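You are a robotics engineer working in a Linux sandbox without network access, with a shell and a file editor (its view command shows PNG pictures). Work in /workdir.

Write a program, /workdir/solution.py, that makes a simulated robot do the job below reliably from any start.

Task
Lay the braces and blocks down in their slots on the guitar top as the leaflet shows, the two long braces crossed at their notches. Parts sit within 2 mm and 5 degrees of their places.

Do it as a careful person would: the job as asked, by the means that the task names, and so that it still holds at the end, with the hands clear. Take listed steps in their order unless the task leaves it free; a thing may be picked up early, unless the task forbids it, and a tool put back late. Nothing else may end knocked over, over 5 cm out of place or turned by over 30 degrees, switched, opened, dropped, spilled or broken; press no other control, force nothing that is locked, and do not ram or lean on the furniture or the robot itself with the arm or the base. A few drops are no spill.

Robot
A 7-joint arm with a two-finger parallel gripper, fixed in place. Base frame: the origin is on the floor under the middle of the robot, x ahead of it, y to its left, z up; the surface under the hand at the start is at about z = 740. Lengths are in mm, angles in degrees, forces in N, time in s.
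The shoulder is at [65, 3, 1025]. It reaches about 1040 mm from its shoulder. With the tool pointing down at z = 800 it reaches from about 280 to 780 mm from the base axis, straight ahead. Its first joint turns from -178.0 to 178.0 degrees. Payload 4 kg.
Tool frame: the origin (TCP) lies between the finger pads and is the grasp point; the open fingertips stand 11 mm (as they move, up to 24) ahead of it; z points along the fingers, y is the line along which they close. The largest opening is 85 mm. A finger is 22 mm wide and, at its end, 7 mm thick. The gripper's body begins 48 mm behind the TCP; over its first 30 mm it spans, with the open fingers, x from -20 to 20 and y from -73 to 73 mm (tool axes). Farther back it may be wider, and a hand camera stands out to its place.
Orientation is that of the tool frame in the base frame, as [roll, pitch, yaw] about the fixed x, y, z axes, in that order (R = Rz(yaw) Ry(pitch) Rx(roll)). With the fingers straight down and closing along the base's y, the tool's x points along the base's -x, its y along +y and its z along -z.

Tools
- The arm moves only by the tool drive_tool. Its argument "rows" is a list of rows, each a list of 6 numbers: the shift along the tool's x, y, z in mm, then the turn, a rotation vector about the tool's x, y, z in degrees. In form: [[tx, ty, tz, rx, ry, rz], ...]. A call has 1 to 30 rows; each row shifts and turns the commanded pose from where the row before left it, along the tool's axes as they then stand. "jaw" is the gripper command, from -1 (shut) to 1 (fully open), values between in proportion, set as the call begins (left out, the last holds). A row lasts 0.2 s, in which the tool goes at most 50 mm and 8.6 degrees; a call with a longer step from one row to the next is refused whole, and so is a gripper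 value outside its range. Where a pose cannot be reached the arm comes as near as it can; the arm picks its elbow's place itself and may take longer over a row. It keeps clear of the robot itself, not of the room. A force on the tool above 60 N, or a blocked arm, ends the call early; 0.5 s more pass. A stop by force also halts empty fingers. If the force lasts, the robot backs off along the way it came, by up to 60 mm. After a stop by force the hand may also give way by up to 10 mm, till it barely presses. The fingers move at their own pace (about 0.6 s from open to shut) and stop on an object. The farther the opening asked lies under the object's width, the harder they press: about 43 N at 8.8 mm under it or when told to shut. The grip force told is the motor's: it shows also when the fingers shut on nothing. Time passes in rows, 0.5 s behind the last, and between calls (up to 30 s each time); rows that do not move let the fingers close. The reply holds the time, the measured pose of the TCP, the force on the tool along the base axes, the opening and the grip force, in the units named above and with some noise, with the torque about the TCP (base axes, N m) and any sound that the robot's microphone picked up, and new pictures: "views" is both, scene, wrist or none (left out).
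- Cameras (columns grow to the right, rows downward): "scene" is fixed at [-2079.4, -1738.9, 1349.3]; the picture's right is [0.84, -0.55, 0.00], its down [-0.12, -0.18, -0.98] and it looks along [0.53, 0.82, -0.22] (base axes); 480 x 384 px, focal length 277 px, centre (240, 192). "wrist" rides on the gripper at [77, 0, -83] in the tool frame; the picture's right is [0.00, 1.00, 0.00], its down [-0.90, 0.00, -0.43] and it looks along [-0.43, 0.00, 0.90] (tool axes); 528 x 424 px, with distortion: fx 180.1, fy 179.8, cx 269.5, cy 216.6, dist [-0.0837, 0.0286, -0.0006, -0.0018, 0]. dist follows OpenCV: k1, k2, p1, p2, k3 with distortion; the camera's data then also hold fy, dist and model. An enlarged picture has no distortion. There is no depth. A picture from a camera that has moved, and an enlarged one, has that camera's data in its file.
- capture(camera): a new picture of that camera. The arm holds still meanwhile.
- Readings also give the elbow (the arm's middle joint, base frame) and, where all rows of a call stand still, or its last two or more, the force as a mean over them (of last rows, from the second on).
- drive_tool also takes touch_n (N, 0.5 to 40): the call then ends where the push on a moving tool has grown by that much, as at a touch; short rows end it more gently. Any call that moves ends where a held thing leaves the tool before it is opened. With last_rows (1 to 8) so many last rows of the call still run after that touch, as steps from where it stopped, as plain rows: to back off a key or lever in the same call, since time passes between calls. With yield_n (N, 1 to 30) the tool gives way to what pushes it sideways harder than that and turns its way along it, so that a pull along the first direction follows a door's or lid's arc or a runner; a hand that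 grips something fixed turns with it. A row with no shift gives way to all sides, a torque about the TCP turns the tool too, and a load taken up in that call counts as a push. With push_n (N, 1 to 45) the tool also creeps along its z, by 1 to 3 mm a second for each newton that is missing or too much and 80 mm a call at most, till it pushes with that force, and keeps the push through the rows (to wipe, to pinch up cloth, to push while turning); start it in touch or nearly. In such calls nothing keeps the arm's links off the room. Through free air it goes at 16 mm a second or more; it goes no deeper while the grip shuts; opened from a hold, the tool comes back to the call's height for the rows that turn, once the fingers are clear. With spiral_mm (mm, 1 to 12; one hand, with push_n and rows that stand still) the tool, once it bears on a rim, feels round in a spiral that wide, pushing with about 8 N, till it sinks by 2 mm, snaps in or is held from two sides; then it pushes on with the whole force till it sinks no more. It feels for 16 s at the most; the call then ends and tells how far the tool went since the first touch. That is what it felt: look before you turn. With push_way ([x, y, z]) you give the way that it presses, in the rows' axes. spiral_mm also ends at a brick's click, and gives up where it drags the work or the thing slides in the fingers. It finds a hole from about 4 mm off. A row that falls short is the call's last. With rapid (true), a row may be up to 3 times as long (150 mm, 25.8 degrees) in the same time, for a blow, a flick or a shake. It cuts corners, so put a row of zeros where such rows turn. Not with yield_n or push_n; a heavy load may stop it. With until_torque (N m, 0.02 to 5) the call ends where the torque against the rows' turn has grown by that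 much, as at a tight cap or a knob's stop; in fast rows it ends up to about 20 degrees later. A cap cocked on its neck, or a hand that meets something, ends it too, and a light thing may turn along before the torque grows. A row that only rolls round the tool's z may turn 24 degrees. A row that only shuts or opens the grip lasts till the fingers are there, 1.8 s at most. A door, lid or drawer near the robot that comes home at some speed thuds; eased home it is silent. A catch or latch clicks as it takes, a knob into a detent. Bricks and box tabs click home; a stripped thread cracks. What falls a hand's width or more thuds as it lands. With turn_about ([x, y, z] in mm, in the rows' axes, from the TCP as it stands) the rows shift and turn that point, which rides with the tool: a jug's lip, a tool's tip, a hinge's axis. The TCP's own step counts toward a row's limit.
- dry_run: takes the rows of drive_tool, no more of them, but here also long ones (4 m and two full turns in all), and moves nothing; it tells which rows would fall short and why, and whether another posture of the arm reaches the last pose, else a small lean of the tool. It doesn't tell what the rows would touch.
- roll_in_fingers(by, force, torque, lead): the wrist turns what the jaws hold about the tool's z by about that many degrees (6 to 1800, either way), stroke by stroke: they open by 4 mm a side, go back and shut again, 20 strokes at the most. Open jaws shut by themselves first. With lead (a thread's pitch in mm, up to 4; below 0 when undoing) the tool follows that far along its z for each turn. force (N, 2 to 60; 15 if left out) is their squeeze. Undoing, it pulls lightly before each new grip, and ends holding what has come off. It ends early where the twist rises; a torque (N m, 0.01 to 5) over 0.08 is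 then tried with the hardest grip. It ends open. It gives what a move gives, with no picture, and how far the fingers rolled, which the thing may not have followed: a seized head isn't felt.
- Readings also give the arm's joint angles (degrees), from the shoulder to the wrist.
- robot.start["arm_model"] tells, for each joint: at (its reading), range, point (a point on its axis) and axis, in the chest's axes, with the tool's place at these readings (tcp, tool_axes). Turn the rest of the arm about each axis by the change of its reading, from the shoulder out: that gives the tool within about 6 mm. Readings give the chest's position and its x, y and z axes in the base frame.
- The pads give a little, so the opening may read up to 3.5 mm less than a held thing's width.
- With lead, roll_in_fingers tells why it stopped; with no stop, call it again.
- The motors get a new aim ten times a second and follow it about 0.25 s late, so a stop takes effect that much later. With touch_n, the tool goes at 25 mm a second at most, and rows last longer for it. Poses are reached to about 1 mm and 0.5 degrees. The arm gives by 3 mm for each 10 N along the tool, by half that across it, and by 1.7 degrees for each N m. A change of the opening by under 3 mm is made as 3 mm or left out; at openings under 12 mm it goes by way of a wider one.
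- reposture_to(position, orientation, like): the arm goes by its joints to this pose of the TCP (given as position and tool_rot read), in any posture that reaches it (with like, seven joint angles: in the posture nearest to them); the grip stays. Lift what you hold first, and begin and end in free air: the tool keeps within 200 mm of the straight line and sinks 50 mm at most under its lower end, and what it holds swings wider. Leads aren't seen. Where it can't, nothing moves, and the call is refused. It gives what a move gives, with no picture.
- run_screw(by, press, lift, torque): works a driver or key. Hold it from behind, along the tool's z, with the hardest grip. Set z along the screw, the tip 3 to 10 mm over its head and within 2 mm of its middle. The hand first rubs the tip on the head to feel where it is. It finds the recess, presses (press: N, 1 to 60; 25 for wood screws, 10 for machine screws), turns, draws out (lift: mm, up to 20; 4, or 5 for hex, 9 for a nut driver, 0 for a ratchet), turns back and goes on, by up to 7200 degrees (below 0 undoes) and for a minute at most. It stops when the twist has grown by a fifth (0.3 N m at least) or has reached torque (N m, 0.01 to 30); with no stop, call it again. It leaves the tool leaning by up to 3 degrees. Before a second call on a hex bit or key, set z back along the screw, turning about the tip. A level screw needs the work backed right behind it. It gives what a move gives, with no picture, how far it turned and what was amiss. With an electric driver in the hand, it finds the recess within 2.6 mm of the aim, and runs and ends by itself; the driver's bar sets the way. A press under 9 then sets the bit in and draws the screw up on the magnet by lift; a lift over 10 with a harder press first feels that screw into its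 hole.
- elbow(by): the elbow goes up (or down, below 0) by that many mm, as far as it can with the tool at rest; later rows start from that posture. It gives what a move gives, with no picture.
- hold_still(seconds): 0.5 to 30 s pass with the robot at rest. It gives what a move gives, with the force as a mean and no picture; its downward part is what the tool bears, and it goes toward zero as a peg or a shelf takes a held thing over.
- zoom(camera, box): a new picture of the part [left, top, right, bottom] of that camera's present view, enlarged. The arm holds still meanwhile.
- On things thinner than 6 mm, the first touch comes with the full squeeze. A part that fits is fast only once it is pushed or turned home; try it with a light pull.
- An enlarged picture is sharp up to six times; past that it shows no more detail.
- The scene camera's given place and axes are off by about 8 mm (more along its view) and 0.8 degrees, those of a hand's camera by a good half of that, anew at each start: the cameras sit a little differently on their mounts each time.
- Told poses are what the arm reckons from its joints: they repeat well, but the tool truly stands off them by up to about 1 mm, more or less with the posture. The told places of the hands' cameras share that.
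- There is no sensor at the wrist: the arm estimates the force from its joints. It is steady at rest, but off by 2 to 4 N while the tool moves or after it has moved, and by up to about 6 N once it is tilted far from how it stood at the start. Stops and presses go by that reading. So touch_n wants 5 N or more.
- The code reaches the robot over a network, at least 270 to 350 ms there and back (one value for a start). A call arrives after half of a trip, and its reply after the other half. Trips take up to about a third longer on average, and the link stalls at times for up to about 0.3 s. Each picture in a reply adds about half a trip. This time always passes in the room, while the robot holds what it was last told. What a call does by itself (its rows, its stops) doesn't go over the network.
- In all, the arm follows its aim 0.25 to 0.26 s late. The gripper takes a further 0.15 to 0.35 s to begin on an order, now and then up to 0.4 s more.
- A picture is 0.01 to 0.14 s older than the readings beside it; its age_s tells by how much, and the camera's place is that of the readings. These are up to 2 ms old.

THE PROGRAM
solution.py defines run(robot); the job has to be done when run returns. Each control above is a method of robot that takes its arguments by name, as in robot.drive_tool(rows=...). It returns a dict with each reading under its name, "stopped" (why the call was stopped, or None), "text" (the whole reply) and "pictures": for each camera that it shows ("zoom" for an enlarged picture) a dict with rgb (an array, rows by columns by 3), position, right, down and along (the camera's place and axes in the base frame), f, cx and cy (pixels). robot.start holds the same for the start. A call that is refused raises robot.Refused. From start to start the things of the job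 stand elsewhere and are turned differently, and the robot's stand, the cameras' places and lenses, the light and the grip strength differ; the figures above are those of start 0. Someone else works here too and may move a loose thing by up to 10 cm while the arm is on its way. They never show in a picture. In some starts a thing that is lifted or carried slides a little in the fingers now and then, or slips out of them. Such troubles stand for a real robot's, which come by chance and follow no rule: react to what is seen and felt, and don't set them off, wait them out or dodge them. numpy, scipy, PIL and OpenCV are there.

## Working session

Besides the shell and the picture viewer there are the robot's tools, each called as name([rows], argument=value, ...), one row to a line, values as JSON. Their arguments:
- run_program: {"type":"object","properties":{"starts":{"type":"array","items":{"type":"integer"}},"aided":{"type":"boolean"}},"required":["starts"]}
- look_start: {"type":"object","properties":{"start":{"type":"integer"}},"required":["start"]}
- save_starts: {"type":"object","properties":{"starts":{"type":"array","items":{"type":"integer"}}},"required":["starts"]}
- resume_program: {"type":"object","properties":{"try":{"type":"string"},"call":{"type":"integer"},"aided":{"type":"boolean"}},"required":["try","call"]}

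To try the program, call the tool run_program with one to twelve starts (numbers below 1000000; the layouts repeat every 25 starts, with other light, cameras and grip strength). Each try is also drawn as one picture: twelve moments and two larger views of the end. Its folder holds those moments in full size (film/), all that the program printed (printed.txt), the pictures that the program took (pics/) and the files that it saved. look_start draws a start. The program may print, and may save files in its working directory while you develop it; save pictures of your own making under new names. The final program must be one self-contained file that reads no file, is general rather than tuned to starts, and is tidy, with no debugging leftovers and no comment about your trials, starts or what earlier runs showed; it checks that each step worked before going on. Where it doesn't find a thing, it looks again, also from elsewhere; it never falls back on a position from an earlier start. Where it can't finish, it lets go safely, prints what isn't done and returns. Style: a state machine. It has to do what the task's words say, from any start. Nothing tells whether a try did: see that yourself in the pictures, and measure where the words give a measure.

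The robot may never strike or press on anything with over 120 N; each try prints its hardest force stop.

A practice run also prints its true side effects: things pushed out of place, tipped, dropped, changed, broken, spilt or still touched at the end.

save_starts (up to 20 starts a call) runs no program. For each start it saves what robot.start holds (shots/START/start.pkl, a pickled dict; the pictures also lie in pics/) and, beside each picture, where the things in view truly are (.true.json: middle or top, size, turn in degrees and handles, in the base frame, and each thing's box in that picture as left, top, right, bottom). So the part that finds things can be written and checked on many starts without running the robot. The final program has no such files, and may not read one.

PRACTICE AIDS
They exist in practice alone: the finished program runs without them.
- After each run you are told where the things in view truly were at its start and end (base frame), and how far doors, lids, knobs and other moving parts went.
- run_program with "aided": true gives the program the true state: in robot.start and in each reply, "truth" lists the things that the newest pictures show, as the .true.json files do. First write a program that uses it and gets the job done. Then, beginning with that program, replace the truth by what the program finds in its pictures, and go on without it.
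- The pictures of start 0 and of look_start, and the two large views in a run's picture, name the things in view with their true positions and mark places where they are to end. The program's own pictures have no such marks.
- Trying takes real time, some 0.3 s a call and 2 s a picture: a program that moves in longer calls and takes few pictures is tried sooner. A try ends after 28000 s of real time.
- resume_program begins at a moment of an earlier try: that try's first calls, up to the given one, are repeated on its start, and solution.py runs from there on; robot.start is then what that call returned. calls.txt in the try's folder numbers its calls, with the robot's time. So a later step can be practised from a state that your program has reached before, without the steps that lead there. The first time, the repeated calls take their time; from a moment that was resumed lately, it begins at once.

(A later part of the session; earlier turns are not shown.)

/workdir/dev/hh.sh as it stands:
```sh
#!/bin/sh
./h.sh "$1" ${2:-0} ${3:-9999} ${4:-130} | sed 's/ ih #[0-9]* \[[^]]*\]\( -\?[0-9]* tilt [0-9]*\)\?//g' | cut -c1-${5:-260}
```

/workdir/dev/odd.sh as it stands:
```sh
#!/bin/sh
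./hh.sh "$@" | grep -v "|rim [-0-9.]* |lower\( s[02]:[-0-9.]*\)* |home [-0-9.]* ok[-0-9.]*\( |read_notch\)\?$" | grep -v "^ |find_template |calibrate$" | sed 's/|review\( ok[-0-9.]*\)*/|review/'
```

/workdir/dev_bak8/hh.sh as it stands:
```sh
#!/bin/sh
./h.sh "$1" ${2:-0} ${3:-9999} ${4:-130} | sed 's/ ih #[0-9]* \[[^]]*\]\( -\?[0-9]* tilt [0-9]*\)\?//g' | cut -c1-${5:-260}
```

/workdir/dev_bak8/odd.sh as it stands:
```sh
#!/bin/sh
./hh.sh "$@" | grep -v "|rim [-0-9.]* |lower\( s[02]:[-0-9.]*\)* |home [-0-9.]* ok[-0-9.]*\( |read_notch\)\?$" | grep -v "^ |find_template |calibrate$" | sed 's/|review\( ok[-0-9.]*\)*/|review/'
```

run_program(starts=[49,50,52,53,54,55,56,57,58,59,60,63], aided=true)

```text
start 49: the program ran to its end; ended at 937 s after 514 calls; force stops 0; side effects: none; picture: runs/060_start49/film.png
truly, at the start (base frame, mm): long lower brace middle [178.0, 602.0, 748.0], turned 43.0 degrees; long upper brace middle [539.0, 169.0, 748.0], turned 51.0 degrees; tone bar middle [596.0, 12.0, 747.0], turned 90.0 degrees; tone bar middle [702.0, 412.0, 747.0], turned -30.0 degrees; short brace middle [570.0, 79.0, 745.0], turned 43.0 degrees; short brace middle [610.0, 176.0, 745.0], turned 49.0 degrees; short brace middle [730.0, 307.0, 745.0], turned 24.0 degrees; neck block middle [718.0, 119.0, 760.0], turned 166.0 degrees; tail block middle [623.0, 133.0, 760.0], turned 29.0 degrees; square cleat middle [728.0, 45.0, 743.0], turned -18.0 degrees
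truly, at the end (base frame, mm): long lower brace middle [346.0, 380.0, 763.0], turned -3.0 degrees; long upper brace middle [332.0, 366.0, 763.0], turned -87.0 degrees; thick brace middle [236.0, 476.0, 764.0], turned 45.0 degrees; tone bar middle [423.0, 313.0, 762.0], turned 21.0 degrees; tone bar middle [431.0, 274.0, 762.0], turned 21.0 degrees; short brace middle [297.0, 488.0, 760.0], turned 135.0 degrees; short brace middle [447.0, 409.0, 760.0], turned 87.0 degrees; short brace middle [224.0, 414.0, 760.0], turned 135.0 degrees; short brace middle [398.0, 413.0, 760.0], turned 87.0 degrees; flat strip middle [219.0, 493.0, 759.0], turned 45.0 degrees; neck block middle [198.0, 513.0, 775.0], turned -135.0 degrees; tail block middle [467.0, 245.0, 775.0], turned 45.0 degrees; bridge plate middle [377.0, 334.0, 757.0], turned 45.0 degrees; square cleat middle [405.0, 219.0, 758.0], turned 0.0 degrees; bracing leaflet middle [516.0, 655.0, 873.0], turned -41.0 degrees; plate rest middle [0.0, 512.0, 745.0], turned 60.0 degrees
All braces and blocks lie in their slots.

start 50: the program ran to its end; ended at 858 s after 490 calls; force stops 0; side effects: none; picture: runs/060_start50/film.png
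truly, at the start (base frame, mm): long lower brace middle [588.0, -111.0, 748.0], turned -47.0 degrees; long upper brace middle [209.0, -448.0, 748.0], turned -47.0 degrees; thick brace middle [651.0, -109.0, 749.0], turned -36.0 degrees; tone bar middle [163.0, -678.0, 747.0], turned -42.0 degrees; tone bar middle [347.0, -633.0, 747.0], turned -59.0 degrees; short brace middle [62.0, -474.0, 745.0], turned -64.0 degrees; short brace middle [196.0, -618.0, 745.0], turned -58.0 degrees; short brace middle [318.0, -696.0, 745.0], turned -68.0 degrees; short brace middle [731.0, -114.0, 745.0], turned -30.0 degrees; neck block middle [375.0, -753.0, 760.0], turned 104.0 degrees; tail block middle [115.0, -590.0, 760.0], turned -140.0 degrees; bridge plate middle [566.0, 33.0, 752.0], turned -46.0 degrees; square cleat middle [86.0, -423.0, 743.0], turned -10.0 degrees
truly, at the end (base frame, mm): long lower brace middle [415.0, -310.0, 763.0], turned -93.0 degrees; long upper brace middle [401.0, -296.0, 763.0], turned -177.0 degrees; thick brace middle [511.0, -200.0, 764.0], turned -45.0 degrees; tone bar middle [310.0, -396.0, 762.0], turned -69.0 degrees; tone bar middle [349.0, -388.0, 762.0], turned -69.0 degrees; short brace middle [450.0, -363.0, 760.0], turned -3.0 degrees; short brace middle [449.0, -188.0, 760.0], turned 45.0 degrees; short brace middle [445.0, -413.0, 760.0], turned -3.0 degrees; short brace middle [523.0, -262.0, 760.0], turned 45.0 degrees; flat strip middle [528.0, -183.0, 759.0], turned -45.0 degrees; neck block middle [549.0, -163.0, 775.0], turned 135.0 degrees; tail block middle [280.0, -432.0, 775.0], turned -45.0 degrees; bridge plate middle [370.0, -341.0, 757.0], turned -45.0 degrees; square cleat middle [255.0, -369.0, 758.0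], turned 0.0 degrees; bracing leaflet middle [675.0, -522.0, 873.0], turned -125.0 degrees; plate rest middle [566.0, 33.0, 745.0], turned -47.0 degrees
All braces and blocks lie in their slots.

start 52: the program ran to its end; ended at 858 s after 486 calls; force stops 0; side effects: none; picture: runs/060_start52/film.png
truly, at the start (base frame, mm): long lower brace middle [446.0, 199.0, 748.0], turned 3.0 degrees; long upper brace middle [461.0, -326.0, 748.0], turned -2.0 degrees; thick brace middle [514.0, 239.0, 749.0], turned -1.0 degrees; tone bar middle [358.0, -372.0, 747.0], turned -11.0 degrees; tone bar middle [569.0, -372.0, 747.0], turned 5.0 degrees; short brace middle [428.0, -434.0, 745.0], turned 10.0 degrees; short brace middle [468.0, -374.0, 745.0], turned 37.0 degrees; short brace middle [643.0, -409.0, 745.0], turned -22.0 degrees; short brace middle [655.0, 270.0, 745.0], turned -8.0 degrees; neck block middle [713.0, -503.0, 760.0], turned 72.0 degrees; tail block middle [480.0, -541.0, 760.0], turned -69.0 degrees; square cleat middle [325.0, -438.0, 743.0], turned 131.0 degrees
truly, at the end (base frame, mm): long lower brace middle [463.0, -76.0, 763.0], turned -48.0 degrees; long upper brace middle [443.0, -76.0, 763.0], turned -132.0 degrees; thick brace middle [454.0, 70.0, 764.0], turned 0.0 degrees; tone bar middle [471.0, -177.0, 762.0], turned -24.0 degrees; tone bar middle [448.0, -211.0, 762.0], turned -24.0 degrees; short brace middle [349.0, -127.0, 760.0], turned -42.0 degrees; short brace middle [401.0, 35.0, 760.0], turned 89.0 degrees; short brace middle [556.0, -127.0, 760.0], turned 42.0 degrees; short brace middle [524.0, -89.0, 760.0], turned 42.0 degrees; short brace middle [505.0, 35.0, 760.0], turned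 90.0 degrees; short brace middle [381.0, -89.0, 760.0], turned -42.0 degrees; flat strip middle [452.0, 94.0, 759.0], turned 0.0 degrees; neck block middle [453.0, 122.0, 775.0], turned -180.0 degrees; tail block middle [453.0, -257.0, 775.0], turned 0.0 degrees; bridge plate middle [453.0, -129.0, 757.0], turned 0.0 degrees; square cleat middle [391.0, -231.0, 758.0], turned 135.0 degrees
All braces and blocks lie in their slots.

start 53: the program ran to its end; ended at 900 s after 500 calls; force stops 0; side effects: none; picture: runs/060_start53/film.png
truly, at the start (base frame, mm): long lower brace middle [161.0, 498.0, 748.0], turned 43.0 degrees; long upper brace middle [576.0, 153.0, 748.0], turned 48.0 degrees; thick brace middle [174.0, 584.0, 749.0], turned 39.0 degrees; tone bar middle [575.0, -36.0, 747.0], turned 14.0 degrees; short brace middle [532.0, 11.0, 745.0], turned 59.0 degrees; short brace middle [144.0, 666.0, 745.0], turned 12.0 degrees; short brace middle [677.0, 175.0, 745.0], turned 32.0 degrees; short brace middle [244.0, 706.0, 745.0], turned 58.0 degrees; neck block middle [818.0, 256.0, 760.0], turned 171.0 degrees; tail block middle [676.0, 96.0, 760.0], turned 48.0 degrees; square cleat middle [262.0, 174.0, 743.0], turned 46.0 degrees
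truly, at the end (base frame, mm): long lower brace middle [381.0, 345.0, 763.0], turned -3.0 degrees; long upper brace middle [367.0, 331.0, 763.0], turned -87.0 degrees; thick brace middle [271.0, 441.0, 764.0], turned 45.0 degrees; tone bar middle [458.0, 279.0, 762.0], turned 21.0 degrees; tone bar middle [467.0, 239.0, 762.0], turned -159.0 degrees; short brace middle [333.0, 452.0, 760.0], turned 135.0 degrees; short brace middle [483.0, 374.0, 760.0], turned 87.0 degrees; short brace middle [433.0, 379.0, 760.0], turned 87.0 degrees; short brace middle [258.0, 379.0, 760.0], turned 135.0 degrees; flat strip middle [254.0, 458.0, 759.0], turned -135.0 degrees; neck block middle [234.0, 477.0, 775.0], turned -135.0 degrees; tail block middle [502.0, 209.0, 775.0], turned 45.0 degrees; bridge plate middle [412.0, 299.0, 757.0], turned 45.0 degrees; square cleat middle [440.0, 184.0, 758.0], turned 1.0 degrees; bracing leaflet middle [531.0, 657.0, 873.0], turned -36.0 degrees; plate rest middle [40.0, 481.0, 745.0], turned 44.0 degrees
All braces and blocks lie in their slots.

start 54: the program ran to its end; ended at 1015 s after 570 calls; force stops 0; side effects: none; picture: runs/060_start54/film.png
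truly, at the start (base frame, mm): long lower brace middle [531.0, 380.0, 748.0], turned 177.0 degrees; long upper brace middle [525.0, -133.0, 748.0], turned -9.0 degrees; thick brace middle [637.0, 434.0, 749.0], turned -1.0 degrees; tone bar middle [515.0, -346.0, 747.0], turned -118.0 degrees; tone bar middle [810.0, -102.0, 747.0], turned 91.0 degrees; short brace middle [534.0, -248.0, 745.0], turned 7.0 degrees; short brace middle [503.0, 507.0, 745.0], turned 6.0 degrees; short brace middle [555.0, -187.0, 745.0], turned -4.0 degrees; short brace middle [592.0, 526.0, 745.0], turned 25.0 degrees; short brace middle [666.0, -204.0, 745.0], turned -12.0 degrees; short brace middle [618.0, 466.0, 745.0], turned 5.0 degrees; flat strip middle [637.0, 578.0, 744.0], turned 179.0 degrees; neck block middle [710.0, -362.0, 760.0], turned -75.0 degrees; tail block middle [696.0, -245.0, 760.0], turned 166.0 degrees; bridge plate middle [422.0, 496.0, 752.0], turned 8.0 degrees; square cleat middle [420.0, -217.0, 743.0], turned -51.0 degrees
truly, at the end (base frame, mm): long lower brace middle [563.0, 124.0, 763.0], turned -48.0 degrees; long upper brace middle [542.0, 124.0, 763.0], turned -132.0 degrees; thick brace middle [554.0, 270.0, 764.0], turned 0.0 degrees; tone bar middle [571.0, 23.0, 762.0], turned -24.0 degrees; tone bar middle [549.0, -11.0, 762.0], turned 156.0 degrees; short brace middle [481.0, 111.0, 760.0], turned -42.0 degrees; short brace middle [624.0, 111.0, 760.0], turned 41.0 degrees; short brace middle [605.0, 234.0, 760.0], turned 90.0 degrees; short brace middle [501.0, 234.0, 760.0], turned 90.0 degrees; short brace middle [656.0, 74.0, 760.0], turned 42.0 degrees; short brace middle [450.0, 73.0, 760.0], turned -42.0 degrees; flat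 strip middle [554.0, 294.0, 759.0], turned 180.0 degrees; neck block middle [553.0, 322.0, 775.0], turned 1.0 degrees; tail block middle [553.0, -57.0, 775.0], turned 180.0 degrees; bridge plate middle [552.0, 70.0, 757.0], turned 0.0 degrees; square cleat middle [491.0, -32.0, 758.0], turned -45.0 degrees
All braces and blocks lie in their slots.

start 55: the program ran to its end; ended at 914 s after 531 calls; force stops 0; side effects: none; picture: runs/060_start55/film.png
truly, at the start (base frame, mm): long lower brace middle [295.0, 556.0, 748.0], turned -144.0 degrees; long upper brace middle [615.0, 86.0, 748.0], turned 39.0 degrees; thick brace middle [231.0, 563.0, 749.0], turned 47.0 degrees; tone bar middle [681.0, -71.0, 747.0], turned 155.0 degrees; tone bar middle [857.0, 253.0, 747.0], turned 92.0 degrees; short brace middle [476.0, 23.0, 745.0], turned 60.0 degrees; short brace middle [671.0, 219.0, 745.0], turned 35.0 degrees; short brace middle [170.0, 560.0, 745.0], turned 57.0 degrees; short brace middle [725.0, 110.0, 745.0], turned 28.0 degrees; neck block middle [856.0, 27.0, 760.0], turned -19.0 degrees; tail block middle [781.0, 17.0, 760.0], turned 133.0 degrees; square cleat middle [682.0, 17.0, 743.0], turned 27.0 degrees
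truly, at the end (base frame, mm): long lower brace middle [417.0, 309.0, 763.0], turned -3.0 degrees; long upper brace middle [402.0, 295.0, 763.0], turned -87.0 degrees; thick brace middle [306.0, 405.0, 764.0], turned 45.0 degrees; tone bar middle [494.0, 243.0, 762.0], turned -159.0 degrees; tone bar middle [502.0, 204.0, 762.0], turned 21.0 degrees; short brace middle [469.0, 343.0, 760.0], turned 87.0 degrees; short brace middle [518.0, 339.0, 760.0], turned 87.0 degrees; short brace middle [294.0, 344.0, 760.0], turned 135.0 degrees; short brace middle [368.0, 242.0, 760.0], turned 3.0 degrees; short brace middle [368.0, 417.0, 760.0], turned 134.0 degrees; short brace middle [372.0, 193.0, 760.0], turned 3.0 degrees; flat strip middle [290.0, 423.0, 759.0], turned -135.0 degrees; neck block middle [269.0, 442.0, 775.0], turned 45.0 degrees; tail block middle [537.0, 174.0, 775.0], turned -135.0 degrees; bridge plate middle [448.0, 264.0, 757.0], turned 45.0 degrees; square cleat middle [475.0, 149.0, 758.0], turned -1.0 degrees
All braces and blocks lie in their slots.

start 56: the program ran to its end; ended at 1345 s after 702 calls; force stops 0; side effects: none; picture: runs/060_start56/film.png
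truly, at the start (base frame, mm): long lower brace middle [138.0, 628.0, 748.0], turned 47.0 degrees; long upper brace middle [463.0, 227.0, 748.0], turned 47.0 degrees; thick brace middle [119.0, 683.0, 749.0], turned 50.0 degrees; tone bar middle [422.0, 127.0, 747.0], turned 50.0 degrees; tone bar middle [644.0, 341.0, 747.0], turned 122.0 degrees; short brace middle [575.0, 136.0, 745.0], turned 50.0 degrees; short brace middle [524.0, 236.0, 745.0], turned 55.0 degrees; short brace middle [639.0, 263.0, 745.0], turned 10.0 degrees; neck block middle [700.0, 137.0, 760.0], turned -165.0 degrees; tail block middle [585.0, 51.0, 760.0], turned 87.0 degrees; square cleat middle [513.0, 36.0, 743.0], turned -142.0 degrees
truly, at the end (base frame, mm): long lower brace middle [311.0, 415.0, 763.0], turned -3.0 degrees; long upper brace middle [296.0, 400.0, 763.0], turned -87.0 degrees; thick brace middle [199.0, 511.0, 764.0], turned 45.0 degrees; tone bar middle [387.0, 349.0, 762.0], turned 21.0 degrees; tone bar middle [396.0, 310.0, 762.0], turned -159.0 degrees; short brace middle [412.0, 446.0, 760.0], turned 87.0 degrees; short brace middle [363.0, 449.0, 760.0], turned 87.0 degrees; short brace middle [262.0, 523.0, 760.0], turned 134.0 degrees; short brace middle [189.0, 450.0, 760.0], turned 135.0 degrees; flat strip middle [184.0, 528.0, 759.0], turned 45.0 degrees; neck block middle [163.0, 548.0, 775.0], turned -135.0 degrees; tail block middle [431.0, 280.0, 775.0], turned 45.0 degrees; bridge plate middle [341.0, 370.0, 757.0], turned 45.0 degrees; square cleat middle [369.0, 255.0, 758.0], turned 180.0 degrees; bracing leaflet middle [494.0, 632.0, 873.0], turned -44.0 degrees; plate rest middle [-28.0, 569.0, 745.0], turned 46.0 degrees
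All braces and blocks lie in their slots.

start 57: the program ran to its end; ended at 1191 s after 648 calls; force stops 0; side effects: none; picture: runs/060_start57/film.png
truly, at the start (base frame, mm): long lower brace middle [152.0, 503.0, 748.0], turned 49.0 degrees; long upper brace middle [578.0, 125.0, 748.0], turned 39.0 degrees; thick brace middle [187.0, 602.0, 749.0], turned 45.0 degrees; tone bar middle [416.0, 32.0, 747.0], turned 137.0 degrees; tone bar middle [624.0, 46.0, 747.0], turned 45.0 degrees; short brace middle [507.0, 123.0, 745.0], turned 38.0 degrees; short brace middle [551.0, 174.0, 745.0], turned 42.0 degrees; short brace middle [136.0, 616.0, 745.0], turned 38.0 degrees; short brace middle [706.0, 271.0, 745.0], turned 32.0 degrees; flat strip middle [303.0, 735.0, 744.0], turned 153.0 degrees; neck block middle [840.0, 168.0, 760.0], turned -159.0 degrees; tail block middle [735.0, 148.0, 760.0], turned -147.0 degrees
truly, at the end (base frame, mm): long lower brace middle [381.0, 345.0, 763.0], turned -3.0 degrees; long upper brace middle [367.0, 331.0, 763.0], turned -87.0 degrees; thick brace middle [271.0, 441.0, 764.0], turned 45.0 degrees; tone bar middle [466.0, 239.0, 762.0], turned -159.0 degrees; tone bar middle [458.0, 279.0, 762.0], turned 21.0 degrees; short brace middle [334.0, 278.0, 760.0], turned 3.0 degrees; short brace middle [332.0, 453.0, 760.0], turned 135.0 degrees; short brace middle [482.0, 375.0, 760.0], turned 87.0 degrees; short brace middle [433.0, 379.0, 760.0], turned 87.0 degrees; short brace middle [258.0, 379.0, 760.0], turned 135.0 degrees; short brace middle [336.0, 228.0, 760.0], turned 3.0 degrees; flat strip middle [254.0, 458.0, 759.0], turned 45.0 degrees; neck block middle [234.0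, 477.0, 775.0], turned -135.0 degrees; tail block middle [503.0, 210.0, 775.0], turned -135.0 degrees; bridge plate middle [412.0, 300.0, 757.0], turned 45.0 degrees; square cleat middle [439.0, 184.0, 758.0], turned -90.0 degrees
All braces and blocks lie in their slots.

start 58: the program ran to its end; ended at 1002 s after 562 calls; force stops 0; side effects: none; picture: runs/060_start58/film.png
truly, at the start (base frame, mm): long lower brace middle [152.0, 644.0, 748.0], turned 49.0 degrees; long upper brace middle [514.0, 265.0, 748.0], turned 39.0 degrees; thick brace middle [168.0, 719.0, 749.0], turned 47.0 degrees; tone bar middle [309.0, 195.0, 747.0], turned 130.0 degrees; tone bar middle [583.0, 266.0, 747.0], turned 52.0 degrees; short brace middle [614.0, 195.0, 745.0], turned 41.0 degrees; short brace middle [589.0, 214.0, 745.0], turned 58.0 degrees; short brace middle [682.0, 277.0, 745.0], turned 50.0 degrees; neck block middle [677.0, 350.0, 760.0], turned -46.0 degrees; tail block middle [564.0, 65.0, 760.0], turned -8.0 degrees; square cleat middle [655.0, 231.0, 743.0], turned 126.0 degrees
truly, at the end (base frame, mm): long lower brace middle [346.0, 451.0, 763.0], turned -3.0 degrees; long upper brace middle [332.0, 436.0, 763.0], turned -87.0 degrees; thick brace middle [236.0, 547.0, 764.0], turned 45.0 degrees; tone bar middle [431.0, 345.0, 762.0], turned -159.0 degrees; tone bar middle [423.0, 385.0, 762.0], turned 21.0 degrees; short brace middle [448.0, 480.0, 760.0], turned 87.0 degrees; short brace middle [297.0, 558.0, 760.0], turned 135.0 degrees; short brace middle [302.0, 334.0, 760.0], turned 3.0 degrees; short brace middle [297.0, 384.0, 760.0], turned 3.0 degrees; short brace middle [224.0, 485.0, 760.0],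 turned 136.0 degrees; short brace middle [398.0, 485.0, 760.0], turned 87.0 degrees; flat strip middle [219.0, 564.0, 759.0], turned 45.0 degrees; neck block middle [199.0, 584.0, 775.0], turned 45.0 degrees; tail block middle [467.0, 316.0, 775.0], turned 45.0 degrees; bridge plate middle [376.0, 405.0, 757.0], turned 45.0 degrees; square cleat middle [405.0, 290.0, 758.0], turned 90.0 degrees
All braces and blocks lie in their slots.

start 59: the program ran to its end; ended at 923 s after 497 calls; force stops 0; side effects: none; picture: runs/060_start59/film.png
truly, at the start (base frame, mm): long lower brace middle [203.0, 697.0, 748.0], turned 51.0 degrees; long upper brace middle [520.0, 249.0, 748.0], turned 43.0 degrees; thick brace middle [134.0, 697.0, 749.0], turned 50.0 degrees; tone bar middle [803.0, 207.0, 747.0], turned -98.0 degrees; tone bar middle [603.0, 292.0, 747.0], turned 45.0 degrees; short brace middle [29.0, 678.0, 745.0], turned 53.0 degrees; short brace middle [624.0, 197.0, 745.0], turned 43.0 degrees; short brace middle [64.0, 732.0, 745.0], turned 17.0 degrees; short brace middle [595.0, 226.0, 745.0], turned 17.0 degrees; short brace middle [227.0, 818.0, 745.0], turned 66.0 degrees; flat strip middle [-35.0, 785.0, 744.0], turned -72.0 degrees; neck block middle [703.0, 273.0, 760.0], turned 43.0 degrees; tail block middle [665.0, 169.0, 760.0], turned 98.0 degrees; bridge plate middle [29.0, 591.0, 752.0], turned 43.0 degrees; plate rest middle [29.0, 591.0, 745.0], turned 43.0 degrees
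truly, at the end (base frame, mm): long lower brace middle [346.0, 451.0, 763.0], turned -3.0 degrees; long upper brace middle [332.0, 437.0, 763.0], turned -87.0 degrees; thick brace middle [235.0, 547.0, 764.0], turned 45.0 degrees; tone bar middle [431.0, 345.0, 762.0], turned -159.0 degrees; tone bar middle [424.0, 385.0, 762.0], turned 21.0 degrees; short brace middle [297.0, 558.0, 760.0], turned 135.0 degrees; short brace middle [398.0, 484.0, 760.0], turned 87.0 degrees; short brace middle [224.0, 484.0, 760.0], turned 135.0 degrees; short brace middle [448.0, 479.0, 760.0], turned 87.0 degrees; flat strip middle [219.0, 564.0, 759.0], turned -135.0 degrees; neck block middle [199.0, 584.0, 775.0], turned 45.0 degrees; tail block middle [467.0, 315.0, 775.0], turned 45.0 degrees; bridge plate middle [377.0, 405.0, 757.0], turned 45.0 degrees; square cleat middle [404.0, 290.0, 758.0], turned 180.0 degrees; bracing leaflet middle [605.0, 587.0, 873.0], turned -42.0 degrees; plate rest middle [29.0, 591.0, 745.0], turned 43.0 degrees
All braces and blocks lie in their slots.

start 60: the program ran to its end; ended at 1121 s after 588 calls; force stops 0; side effects: none; picture: runs/060_start60/film.png
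truly, at the start (base frame, mm): long upper brace middle [423.0, -124.0, 748.0], turned -7.0 degrees; tone bar middle [500.0, -323.0, 747.0], turned 137.0 degrees; tone bar middle [322.0, -239.0, 747.0], turned -133.0 degrees; short brace middle [420.0, -191.0, 745.0], turned -32.0 degrees; short brace middle [508.0, -247.0, 745.0], turned -10.0 degrees; short brace middle [646.0, -199.0, 745.0], turned -21.0 degrees; neck block middle [673.0, -344.0, 760.0], turned 133.0 degrees; tail block middle [507.0, -183.0, 760.0], turned -6.0 degrees; square cleat middle [730.0, -220.0, 743.0], turned -67.0 degrees
truly, at the end (base frame, mm): long lower brace middle [463.0, 124.0, 763.0], turned -48.0 degrees; long upper brace middle [443.0, 124.0, 763.0], turned -132.0 degrees; thick brace middle [453.0, 270.0, 764.0], turned 0.0 degrees; tone bar middle [470.0, 23.0, 762.0], turned 156.0 degrees; tone bar middle [448.0, -11.0, 762.0], turned 156.0 degrees; short brace middle [505.0, 235.0, 760.0], turned 90.0 degrees; short brace middle [557.0, 73.0, 760.0], turned 42.0 degrees; short brace middle [524.0, 111.0, 760.0], turned 42.0 degrees; short brace middle [350.0, 74.0, 760.0], turned -42.0 degrees; short brace middle [401.0, 235.0, 760.0], turned 90.0 degrees; short brace middle [381.0, 111.0, 760.0], turned -42.0 degrees; flat strip middle [453.0, 294.0, 759.0], turned 180.0 degrees; neck block middle [453.0, 322.0, 775.0], turned -180.0 degrees; tail block middle [453.0, -57.0, 775.0], turned -1.0 degrees; bridge plate middle [452.0, 70.0, 757.0], turned 0.0 degrees; square cleat middle [391.0, -31.0, 758.0], turned -135.0 degrees
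All braces and blocks lie in their slots.

start 63: the program ran to its end; ended at 1376 s after 725 calls; force stops 0; side effects: none; picture: runs/060_start63/film.png
truly, at the start (base frame, mm): long lower brace middle [203.0, 544.0, 748.0], turned 44.0 degrees; long upper brace middle [625.0, 236.0, 748.0], turned 49.0 degrees; thick brace middle [239.0, 653.0, 749.0], turned 37.0 degrees; tone bar middle [538.0, 66.0, 747.0], turned 49.0 degrees; tone bar middle [816.0, 353.0, 747.0], turned -93.0 degrees; short brace middle [654.0, 89.0, 745.0], turned 55.0 degrees; short brace middle [607.0, 149.0, 745.0], turned 49.0 degrees; short brace middle [708.0, 249.0, 745.0], turned 15.0 degrees; neck block middle [735.0, 14.0, 760.0], turned 36.0 degrees; tail block middle [762.0, 104.0, 760.0], turned 88.0 degrees; square cleat middle [490.0, 105.0, 743.0], turned -139.0 degrees
truly, at the end (base frame, mm): long lower brace middle [417.0, 379.0, 763.0], turned -3.0 degrees; long upper brace middle [402.0, 365.0, 763.0], turned -87.0 degrees; thick brace middle [306.0, 476.0, 764.0], turned 45.0 degrees; tone bar middle [494.0, 314.0, 762.0], turned 21.0 degrees; tone bar middle [502.0, 274.0, 762.0], turned -159.0 degrees; short brace middle [469.0, 414.0, 760.0], turned 87.0 degrees; short brace middle [368.0, 488.0, 760.0], turned 135.0 degrees; short brace middle [294.0, 414.0, 760.0], turned 135.0 degrees; short brace middle [518.0, 410.0, 760.0], turned 87.0 degrees; flat strip middle [289.0, 493.0, 759.0], turned 45.0 degrees; neck block middle [270.0, 513.0, 775.0], turned -135.0 degrees; tail block middle [538.0, 245.0, 775.0], turned 45.0 degrees; bridge plate middle [448.0, 335.0, 757.0], turned 45.0 degrees; square cleat middle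 [475.0, 220.0, 758.0], turned -180.0 degrees; bracing leaflet middle [640.0, 628.0, 873.0], turned -53.0 degrees; plate rest middle [50.0, 528.0, 745.0], turned 33.0 degrees
All braces and blocks lie in their slots.
```

```bash
cd /workdir/dev; for s in 49 50 52 53 54 55 56 57 58 59 60 63; do echo "== $s"; ./odd.sh 060_start$s | cut -c1-220 | head -30; done; ls ../runs/060_start49 | head -20; ls ../runs/060_start49/film
```

```text
== 49
43 level 739.5525567695406 [-4.63 0.57 -9.06 -0.14 -0.28 -0.22] |survey
68 found 16 [] #1
173 SLOT 2 bridge plate cost 2.8 [34, 22, 0, 0] lay [0. -0. -0] look 0.98 #10 grip 22.0 |lower 3.4 |home 0.1 ok0.0
256 SLOT 4 short brace cost 0.6 [19, 7, 0, 0] lay [-0. 0. 0] look 0.99 #18 grip 0.0
280 examined [short brace, [0, 0, 1], [-67, 21, -0]] #19
417 SLOT 7 short brace cost 2.3 [19, 7, 12, 0] lay [0. 12. -0] look 1.0 #32 grip 6.9 |rim 1.3 0.1 |lower s0:1.5 s0:0.2 |home 0.3 ok-1.0
651 notch [0.55 0.14 0.08 0. ] #52
698 notch [0.01 0.02 0.02 0.62] #57
698 SLOT 13 long upper brace cost 1.9 [21, 9, 0, 0] lay [-0. 0. 0] look 0.96 #58 grip 9.2 |cross p8.2 p7.8 p5.2 |lower s0:1.4 s0:0.2 |home 0.2 ok2.1
805 SLOT 15 neck block cost 0.1 [40, 28, 0, 0] lay [180. 0. 0] look 0.99 #66 grip 28.0 |rim 4.3 -17.5 |lift_off |set_down 3.8
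849 SLOT 15 neck block cost 0.2 [40, 28, 0, 0] lay [180. -0. 0] look 0.99 #69 grip 28.0 |rim -0.0 |lower s0:1.7 s0:-0.2 |home 0.1 ok-0.8 |review check [-0.06 -0.29 -0.33] 0.99 wrong 0 488 slot 0 end 2.7 5 ok-0.4 ok-0.5 o
== 50
40 level 739.3758577362635 [-1.56 -5.05 4.17 -0.13 0.38 -0.28] |survey
62 found 16 [] #1
158 SLOT 2 bridge plate cost 2.9 [34, 22, 0, 0] lay [-180. -0. 0] look 0.97 #10 grip 22.1 |lower 2.8 |home 0.2 ok-0.0
598 notch [0.64 0.08 0.16 0.08] #50
644 notch [0.33 0.3 0.87 0.23] #55
644 SLOT 13 long upper brace cost 2.5 [21, 9, 0, 0] lay [-180. 0. -0] look 1.0 #56 grip 8.8 |cross p7.0 p7.3 p5.4 |lower s0:2.2 s0:2.0 s2:2.0 s4:0.5 |home 0.2 ok0.7
776 SLOT 15 neck block cost 4.4 [40, 28, 18, 0] lay [180. 18. 0] look 0.99 #66 grip 28.1 |rim -0.5 |lower s0:0.9 s0:0.1 |home -0.1 ok-1.2 |review check [0.78 0.7 0.17] 1.0 wrong 0 63 slot 4 end 4.3 5 ok0.1 ok0.6 ok0.1 ok
== 52
40 level 739.7330725116719 [1.1 1.86 7.5 0.04 -0.07 0.17] |survey
63 found 16 [] #1
63 SLOT 0 flat strip cost 0.6 [28, 16, 6, 0] lay [0. 6. -0] look 1.0 #2 grip 16.1 |rim -1.2 |lower 1.7 |home 0.0 ok-0.4
159 SLOT 2 bridge plate cost 3.0 [34, 22, 0, 0] lay [180. 0. -0] look 0.99 #10 grip 22.1 |lower 3.2 |home 0.2 ok-0.4
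598 notch [0.01 0.03 0.55 0.02] #50 |read_notch
603 notch [0. 0.61 0. 0. ] #51
645 SLOT 13 long upper brace cost 1.9 [21, 9, 0, 0] lay [-0. 0. 0] look 1.0 #56 grip 8.7 |cross p5.3 |lower s0:1.2 s0:-0.1 |home 0.2 ok-0.4
697 SLOT 14 tail block cost 0.1 [27, 15, 0, 0] lay [180. 0. 0] look 0.99 #60 grip 14.7 |rim -0.2 |lower s0:0.9 s0:0.1 |home 0.3 ok-1.4 |make_room look 1.0 #64 grip 56.8 |set_down -3.4
768 SLOT 15 neck block cost 0.6 [40, 28, 0, 0] lay [180. -0. 0] look 0.99 #65 grip 28.1 |rim 4.1 3.5 |lift_off |rim 0.5 |lower s0:1.0 s0:0.6 |home 0.4 ok-1.1 |review check [-1.17 -0.8 0.16] 1.0 wrong 7 68 slot 4 end 3.8 
== 53
41 level 739.4483795053219 [-4.43 -1.02 2.91 -0.42 0.05 0.01] |survey
64 found 16 [] #1
164 SLOT 2 bridge plate cost 2.9 [34, 22, 0, 0] lay [180. -0. 0] look 0.97 #10 grip 22.0 |lower 2.8 |home 0.1 ok-0.7
481 SLOT 9 thick brace cost 2.1 [24, 12, 0, 0] lay [180. 0. 0] look 1.0 #38 grip 12.0
498 TROUBLE stopped in row 6: the held thing left the tool |survey
530 found 7 [thick 1.00] #40
538 examined [thick brace, [0, 0, 1], [0, 0, -0]] #41
674 notch [0.85 0.15 0.16 0. ] #54
721 notch [0.12 0.19 0.18 0.85] #59
721 SLOT 13 long upper brace cost 1.9 [21, 9, 0, 0] lay [0. -0. 0] look 0.98 #60 grip 8.8 |cross p4.6 |lower s0:0.7 s0:0.1 |home 0.1 ok-0.3
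818 SLOT 15 neck block cost 3.6 [40, 28, 18, 0] lay [-180. 18. -0] look 0.99 #68 grip 28.0 |rim -0.4 |lower s0:1.2 s0:-0.1 |home 0.1 ok-1.3 |review check [-1.61 0.8 0.28] 0.97 wrong 16 71 slot 4 end 3.2 5 ok-0.2 ok-0.2 o
== 54
41 level 739.4838869506398 [-9.16 -4.52 0.2 0.2 -0.15 0.14] |survey
64 found 16 [] #1 |make_room look 1.0 #2 grip 6.8 |set_down 0.0 |make_room look 1.0 #3 grip 16.3 |set_down -1.3
208 SLOT 2 bridge plate cost 2.9 [34, 22, 0, 0] lay [0. -0. 0] look 0.99 #12 grip 22.1 |lower 2.4 |home -0.1 ok0.9
462 SLOT 8 short brace cost 11.8 [19, 7, 18, 0] lay [180. 18. 0] look 0.99 #36 grip 7.2
478 TROUBLE stopped in row 7: the held thing left the tool |survey
508 found 8 [short -1.00] #38
518 examined [short brace, [0, 0, -1], [0, 0, 0]] #39 |stand_up |push look 0.97 #40 -0.0
546 examined [short brace, [0, 1, -0], [2, 9, -2]] #41 |stand_up look 0.97 #42 grip 46.0 |set_down 1.2 0.4
592 examined [short brace, [0, 0, 1], [-3, -3, -0]] #43
686 SLOT 10 tone bar cost 0.6 [20, 8, 0, 0] lay [180. -0. 0] look 1.0 #53 grip 7.9 |rim -0.3 |lower s0:1.3 s0:0.3 |home 0.3 ok-0.5 |make_room look 1.0 #57 grip 7.9 |set_down -0.9
800 notch [0.09 0.11 0.9 0.02] #62 |read_notch
806 notch [0.01 0.89 0.11 0.06] #63
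856 SLOT 13 long upper brace cost 2.7 [21, 9, 0, 0] lay [-180. 0. -0] look 1.0 #68 grip 8.8 |cross p4.4 |lower s0:1.7 s0:0.0 |home 0.3 ok-0.0
944 SLOT 15 neck block cost 1.8 [40, 28, 12, 0] lay [-180. 12. -0] look 1.0 #76 grip 28.1 |rim -0.3 |lower s0:1.3 s0:0.4 |home 0.1 ok-0.7 |review |finish
== 55
40 level 740.8503248733767 [-0.43 -3.32 7.56 0.02 -0.04 0.76] |survey
61 found 16 [] #1
61 SLOT 0 flat strip cost 0.1 [28, 16, 0, 0] lay [0. -0. 0] look 1.0 #2 grip 16.1
88 TROUBLE stopped in row 5: the held thing left the tool |survey
118 found 16 [flat s 1.00] #4
127 examined [flat strip, [0, 0, 1], [-1, 0, -0]] #5
127 SLOT 0 flat strip cost 0.1 [28, 16, 0, 0] lay [0. 0. 0] look 1.0 #6 grip 0.0
147 examined [flat strip, [0, 0, 1], [-38, 50, 0]] #7
230 SLOT 2 bridge plate cost 2.8 [34, 22, 0, 0] lay [0. -0. 0] look 0.92 #16 grip 22.1 |lower 3.1 |home -0.1 ok-0.3
563 SLOT 10 tone bar cost 0.0 [20, 8, 0, 0] lay [180. -0. -0] look 0.87 #48 grip 8.1 |rim -0.3 |lower s0:1.7 s0:0.1 |home 0.1 ok0.5 |make_room look 1.0 #52 grip 8.1 |set_down -1.3
676 notch [0. 0.75 0.03 0.02] #57
730 notch [0. 0. 0.41 0.02] #62
730 SLOT 13 long upper brace cost 2.0 [21, 9, 0, 0] lay [0. -0. 0] look 1.0 #63 grip 8.7 |cross p7.4 p7.1 p4.9 |lower s0:1.4 s0:0.4 |home -0.1 ok1.2
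834 SLOT 15 neck block cost 3.5 [40, 28, 18, 0] lay [180. 18. 0] look 1.0 #71 grip 28.1 |rim -1.2 |lower s0:1.5 s0:0.2 |home 0.2 ok-0.8 |review check [-0.69 -0.62 -0.1 ] 0.96 wrong 0 66 slot 4 end 3.0 5 ok1.2 ok-0.0 ok-0
== 56
41 level 739.218059212859 [-0.75 -3.45 -5.31 -0.31 0.43 0.6 ] |survey
64 found 16 [] #1
64 SLOT 0 flat strip cost 4.1 [28, 16, 10, 0] move [-0. 10. 0] look 1.0 #2 grip 0.0
98 examined [flat strip, [0, 0, 1], [-50, -20, -0]] #3
185 SLOT 2 bridge plate cost 2.9 [34, 22, 0, 0] lay [0. -0. 0] look 0.98 #12 grip 22.0 |lower 2.5 |home 0.3 ok-0.3
321 SLOT 5 short brace cost 0.4 [19, 7, 0, 0] lay [-0. -0. 0] look 0.99 #24 grip 6.8 |rim 6.3
343 TROUBLE nothing was felt |survey
377 found 10 [] #27 |search round #29 strays [short, 1726, 0.99, short, 16
420 clear short brace [-69. -18. 20. -25. -82. 118] [58. 46. 0. 0] look 1.0 #30 |feel_ground grip 46.0 |set_down 0.2
458 examined [short brace, [0, 1, -0], [2, 0, -0]] #31 |review
531 SLOT 6 short brace cost 0.3 [19, 7, 0, 0] lay [180. 0. -0] look 0.99 #37 grip 6.8 |rim -0.1 |lower s0:0.5 s0:0.3 |home 0.3 ok-0.5 |make_room look 0.99 #41 grip 7.2 |set_down -1.0
602 SLOT 7 short brace cost 0.4 [19, 7, 0, 0] lay [180. -0. 0] look 0.99 #42 grip 6.8 |rim -0.2 |lower s0:3.8 s2:1.5 s0:0.4 |home 0.2 ok-2.7 |stand_up look 0.97 #46 grip 46.0 |set_down 3.4 1.3
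697 examined [short brace, [0, -1, -0], [-10, 12, -2]] #47 |stand_up look 0.97 #48 grip 46.0 |set_down 0.8
742 examined [short brace, [0, 0, 1], [1, -2, -0]] #49
918 notch [0.32 0.87 0.05 0.29] #66
970 notch [0.02 0.03 0.02 0.55] #71
970 SLOT 13 long upper brace cost 3.6 [21, 9, 0, 0] lay [-180. 0. -0] look 1.0 #72 grip 8.8 |cross p4.5 |lower s0:1.4 s0:-0.2 |home 0.2 ok0.2
1062 SLOT 15 neck block cost 0.1 [40, 28, 0, 0] lay [-180. -0. 0] look 0.98 #80 grip 28.0 |rim
1084 TROUBLE stopped in row 4: the held thing left the tool |survey
1115 found 0 [] #83 |search round #85 strays [neck , 19325, 0.99, neck , 1
1157 clear neck block [-27. 196. 32. 78. 19. 16] [69. 57. 0. 0] look 1.0 #86 |feel_ground grip 55.5 |set_down -1.1
1195 examined [neck block, [0, -1, 0], [-3, 1, -0]] #87 |review |stand_up look 0.99 #89 grip 54.8 |set_down 0.4
1269 examined [neck block, [0, 0, 1], [-3, 2, -0]] #90
1269 SLOT 15 neck block cost 0.2 [40, 28, 0, 0] lay [0. -0. 0] look 0.99 #91 grip 28.0 |rim -0.0 |lower s0:1.5 s0:0.2 |home 0.3 ok-1.2 |review check [0.98 0.53 -0.34] 0.99 wrong 1 58 slot 4 end 4.4 5 ok0.4 ok0.5 ok1.1 ok
== 57
40 level 740.5398912527861 [0.35 5.95 9.87 0.16 0.17 0.04] |survey
63 found 16 [] #1 |make_room look 1.0 #2 grip 16.5 |set_down -2.9
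142 SLOT 1 square cleat cost 0.7 [29, 17, 0, 0] lay [180. 0. -0] look 1.0 #7 grip 16.8 |rim -0.8 |lower 1.7 |home -0.4 ok-1.3
184 SLOT 2 bridge plate cost 3.0 [34, 22, 0, 0] lay [180. -0. -0] look 0.99 #11 grip 22.0 |lower 3.0 |home -0.3 ok-0.5
313 SLOT 5 short brace cost 0.2 [19, 7, 0, 0] lay [180. -0. -0] look 0.99 #23 grip 6.7 |rim -0.3 |lower s0:3.6 s2:3.1 s4:2.4 s0:0.6 |home -0.4 ok-0.2
631 notch [0.07 0.52 0.08 0.06] #51
631 SLOT 12 long lower brace cost 1.2 [21, 9, 0, 0] lay [180. 0. 0] look 1.0 #52 grip 8.7 |rim -0.2 |lower s0:2.8 s2:1.4 s0:-0.1 |home -0.0 check [1.32 2.29 0.21] 0.96 wrong 38 1513 slot 12 end 1.3 2 round #56 strays [lo
690 clear long lower brace [10. -8. 15. 0. -0. 132] [21. 9. 0. 0] |home -0.1 check [0.09 2.18 0.32] 0.98 wrong 160 1573 slot 12 end 1.1 2 round #58 strays [long , 4347, 0.89, long , 43
725 clear long lower brace [10. -8. 15. 0. -0. 132] [21. 9. 0. 0] |home -0.2 ok0.7 |review check [0.25 -1.14 1.51] 1.0 wrong 0 106 slot 7 end 2.7 5 ok0.0 ok0.3 ok0.8 ok0.0 ok-0.5 ok-1.5 |read_notch
784 notch [0. 0.03 0.43 0.08] #62
784 SLOT 13 long upper brace cost 2.1 [21, 9, 0, 0] lay [0. -0. 0] look 1.0 #63 grip 9.3 |set_down 0.1
819 SLOT 13 long upper brace cost 0.9 [21, 9, 0, 0] lay [0. -0. 0] look 0.89 #65 grip 8.7 |cross p7.6 p7.4 p7.6 p7.5 p7.3 p7.5 p7.4 p7.1 p7.4 p7.3 p7.3 |lift_off |set_down -0.7
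903 examined [long lower brace, [0, 0, 1], [-5, -5, -0]] #68 round #69 strays [long , 4415, 0.9, long , 437
918 clear long lower brace [9. -8. 18. -0. -1. 132] [21. 9. 0. 0] |home -0.1 check [1. 2.06 0.24] 0.97 wrong 137 1449 slot 12 end 0.7 2 round #71 strays [long , 4094, 0.89, long , 43
954 clear long lower brace [9. -8. 18. 0. 0. 132] [21. 9. 0. 0] |home -0.1 check [1.47 2.14 0.46] 0.9 wrong 159 1385 slot 12 end 1.5 2 |review check [0.28 -0.84 1.35] 0.99 wrong 1 108 slot 7 end 2.6 5 ok-0.0 ok0.4 o
1012 notch [0.02 0.02 0.67 0.04] #75
1012 SLOT 13 long upper brace cost 0.2 [21, 9, 0, 0] lay [-0. 0. 0] look 1.0 #76 grip 8.7 |cross p4.1 |lower s0:3.1 s2:1.9 s0:1.6 s2:1.5 s4:-0.2 |home 0.1 ok1.7
1117 SLOT 15 neck block cost 3.5 [40, 28, 18, 0] lay [-180. 18. -0] look 1.0 #84 grip 28.1 |rim -1.2 |lower s0:1.4 s0:0.4 |home 0.1 ok-1.3 |review |fin
== 58
43 level 740.2026994839666 [2.29 1.5 7.65 0.14 -0.05 0.31] |survey
65 found 16 [] #1 |make_room look 1.0 #2 grip 12.0 |set_down -0.2 |make_room look 1.0 #3 grip 9.3 |set_down -0.3 |make_room look 1.0 #4 grip 16.5 |set_down -1.2
244 SLOT 2 bridge plate cost 3.0 [34, 22, 0, 0] lay [-180. -0. 0] look 0.98 #13 grip 21.9 |lower 2.2 |home -0.5 ok-0.2
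673 notch [0.03 0.03 0.68 0. ] #53 |read_notch
676 notch [0.02 0.52 0. 0. ] #54
718 SLOT 13 long upper brace cost 2.7 [21, 9, 0, 0] lay [-180. -0. 0] look 1.0 #59 grip 8.7 |cross p5.1 |lower s0:2.0 s0:-0.2 |home -0.4 ok0.5
804 SLOT 15 neck block cost 0.6 [40, 28, 0, 0] lay [180. -0. -0] look 1.0 #67 grip 27.9 |rim
826 TROUBLE stopped in row 4: the held thing left the tool |survey
856 found 1 [neck b 0.00] #70
864 examined [neck block, [0, -1, 0], [0, 1, -0]] #71 |stand_up look 0.99 #72 grip 54.9 |set_down
887 TROUBLE stopped in row 21: the held thing left the tool |survey
926 found 1 [neck b 1.00] #73
932 examined [neck block, [0, 0, 1], [0, 1, -0]] #74
932 SLOT 15 neck block cost 0.1 [40, 28, 0, 0] lay [-0. -0. -0] look 0.99 #75 grip 27.9 |rim -0.7 |lower s0:1.6 s0:0.6 |home -0.3 ok-1.1 |review |finish
== 59
41 level 739.5369093593625 [-0.09 1.64 4.65 -0.05 0.14 0.55] |survey
64 found 16 [] #1
122 SLOT 1 square cleat cost 0.7 [29, 17, 0, 0] lay [180. -0. -0] look 1.0 #6 grip 0.0
145 examined [square cleat, [0, 0, 1], [-53, 31, -0]] #7
187 SLOT 2 bridge plate cost 2.9 [34, 22, 0, 0] lay [180. -0. -0] look 0.98 #12 grip 22.0 |lower 3.3 |home -0.1 ok-0.3
563 SLOT 10 tone bar cost 10.5 [20, 8, -12, 0] lay [0. -12. 0] look 1.0 #44 grip 8.0 |rim -0.3 |lower s0:1.5 s0:0.5 |home -0.1 ok-0.1 |make_room look 1.0 #48 grip 8.0 |set_down -0.6
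682 notch [0.06 0.01 0.52 0.02] #53 |read_notch
688 notch [0.01 0.82 0.01 0.01] #54
732 SLOT 13 long upper brace cost 2.3 [21, 9, 0, 0] lay [0. 0. -0] look 1.0 #59 grip 8.8 |cross p4.8 |lower s0:3.3 s2:3.1 s4:1.9 s0:0.4 |home -0.0 ok0.5
842 SLOT 15 neck block cost 0.1 [40, 28, 0, 0] lay [-180. -0. 0] look 1.0 #67 grip 28.0 |rim -0.3 |lower s0:1.6 s0:0.2 |home 0.1 ok-1.2 |review check [-0.99 0.64 0.3 ] 0.97 wrong 1 64 slot 4 end 2.4 5 ok-0.1 ok1.1 ok-0.4
== 60
42 level 738.9588490670112 [2.62 -0.29 16.53 -0.16 0.56 -0.12] |survey
66 found 16 [] #1 |make_room look 1.0 #2 grip 15.9 |set_down 0.4
106 SLOT 0 flat strip cost 0.1 [28, 16, 0, 0] lay [-0. -0. -0] look 1.0 #3 grip 15.9 |rim
124 TROUBLE stopped in row 1: the held thing left the tool |survey
157 found 15 [] #6 |search round #8 strays [flat , 8307, 1.0, flat , 818 round #9 strays [flat , 7545, 1.0, flat , 732
214 clear flat strip [2. 170. 19. 0. -0. 31] [28. 16. 0. 0] look 1.0 #10 |feel_ground grip 15.9 |set_down 0.1
247 examined [flat strip, [0, 0, 1], [1, 0, -0]] #11 |review
360 SLOT 2 bridge plate cost 2.9 [34, 22, 0, 0] lay [0. -0. 0] look 0.85 #21 grip 21.8 |lower 2.8 |home 0.0 ok-0.3
817 notch [0.12 0.97 0.11 0.1 ] #61
869 notch [0.03 0.03 0.34 0.02] #66
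869 SLOT 13 long upper brace cost 2.8 [21, 9, 0, 0] lay [-180. 0. -0] look 1.0 #67 grip 8.9 |cross p5.1 |lower s0:1.4 s0:0.2 |home 0.3 ok-1.5
959 SLOT 15 neck block cost 0.2 [40, 28, 0, 0] lay [180. -0. 0] look 0.99 #75 grip 28.1 |rim 0.5 |lower s0:3.8 s2:3.8 s4:3.8 s5:3.1 s6:3.4 |lift_off |rim 3.2 2.2 |lift_off |rim -0.1 |lower s0:1.4 s0:1.2 s2:1.1 s4:0.9 s5:
== 63
41 level 740.2662220650467 [0.86 -2.83 -1.63 -0.12 0.16 -0.25] |survey
66 found 16 [] #1
66 SLOT 0 flat strip cost 0.0 [28, 16, 0, 0] lay [-0. 0. 0] look 1.0 #2 grip 0.0
100 examined [flat strip, [0, 0, 1], [-54, -65, 0]] #3
147 SLOT 1 square cleat cost 0.7 [29, 17, 0, 0] lay [-90. -0. 0] look 0.86 #8 grip 16.7 |rim -1.0 |lower 2.2 |home 0.2 ok-1.0
189 SLOT 2 bridge plate cost 3.0 [34, 22, 0, 0] lay [180. -0. 0] look 0.95 #12 grip 22.0 |lower 3.1 |home 0.1 ok-0.3
471 SLOT 8 short brace cost 3.6 [19, 7, 18, 0] lay [-0. 18. 0] look 1.0 #37 grip 7.2 |rim 1.8 -3.7 |lift_off |rim 0.8 -0.4 |lower 3.6 |home 2.6 2.7 3.0 2.7 round #41 strays [short, 1219, 0.87, short, 12
560 clear short brace [99. -62. 17. -2. 5. 41] [19. 7. 0. 0] look 1.0 #42 |feel_ground grip 6.8 |set_down -2.4
595 examined [short brace, [0, 0, 1], [-1, 0, -0]] #43 |review check [0.07 0.1 -0.52] 0.89 wrong 0 59 slot 4 end 4.8 5 ok-0.6 ok0.7 ok0.4 ok-0.5
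669 SLOT 9 thick brace cost 2.1 [24, 12, 0, 0] lay [-180. -0. 0] look 1.0 #50 grip 12.0 |rim -1.2 |lift_off |rim 0.0 |lower s0:3.6 s2:3.4 s4:3.2 s5:1.4 s0:0.6 |home 0.3 ok0.2
745 SLOT 10 tone bar cost 0.2 [20, 8, 0, 0] lay [-0. -0. -0] look 1.0 #55 grip 8.0 |rim 0.0 |lower s0:1.4 s0:0.1 |home 0.4 ok-0.0 |make_room look 1.0 #59 grip 8.0 |set_down -1.9
864 notch [0.05 0.04 0.01 0.7 ] #64 |read_notch
869 notch [0.8 0.03 0.02 0.01] #65
911 SLOT 13 long upper brace cost 2.1 [21, 9, 0, 0] lay [-0. 0. -0] look 1.0 #70 grip 8.7 |cross p4.5 |lower s0:2.1 s0:2.1 s2:0.9 s4:0.8 |home 0.3 ok1.2
1021 SLOT 15 neck block cost 0.1 [40, 28, 0, 0] lay [180. 0. 0] look 0.99 #78 grip 27.9
1037 TROUBLE stopped in row 9: the held thing left the tool |survey
1071 found 1 [neck b 0.00] #80
1080 examined [neck block, [-1, 0, 0], [-1, 0, -0]] #81 |stand_up
1080 TROUBLE no free way |stand_up look 1.0 #82 grip 27.9 |set_down
1115 TROUBLE stopped in row 13: the held thing left the tool |survey
1150 found 1 [neck b 1.00] #83
1161 examined [neck block, [0, 0, 1], [0, 1, -0]] #84
1161 SLOT 15 neck block cost 0.5 [40, 28, 0, 0] lay [-0. -0. -0] look 0.99 #85 grip 27.9 |rim 4.8 -16.2 |lift_off |set_down 0.0
1206 SLOT 15 neck block cost 0.1 [40, 28, 0, 0] lay [-0. -0. 0] look 0.99 #88 grip 27.9 |rim 4.7 -16.9 |lift_off |set_down 0.0
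1244 SLOT 15 neck block cost 0.1 [40, 28, 0, 0] lay [-0. -0. 0] look 0.99 #91 grip 27.9
1257 TROUBLE stopped in row 5: the held thing left the tool |survey
1291 found 1 [neck b 1.00] #93
1298 examined [neck block, [0, 0, 1], [0, 1, -0]] #94
1298 SLOT 15 neck block cost 0.1 [40, 28, 0, 0] lay [0. -0. 0] look 0.99 #95 grip 27.9 |rim -0.6 |lower s0:1.7 s0:0.4 |home 0.4 ok-0.8 |review check [0.47 -0.11 0.09] 1.0 wrong 0 61 slot 4 end 2.5 5 ok-0.4 ok1.2 ok-0.7 o
calls.txt
d001.pkl
d002.pkl
d003.pkl
d004.pkl
d005.pkl
d006.pkl
d007.pkl
d008.pkl
d009.pkl
d010.pkl
d011.pkl
d012.pkl
d013.pkl
d014.pkl
d015.pkl
d016.pkl
d017.pkl
d018.pkl
d019.pkl
00_0s.png
01_46s.png
02_87s.png
03_128s.png
04_179s.png
05_231s.png
06_318s.png
07_397s.png
08_550s.png
09_762s.png
10_845s.png
11_937s.png
```

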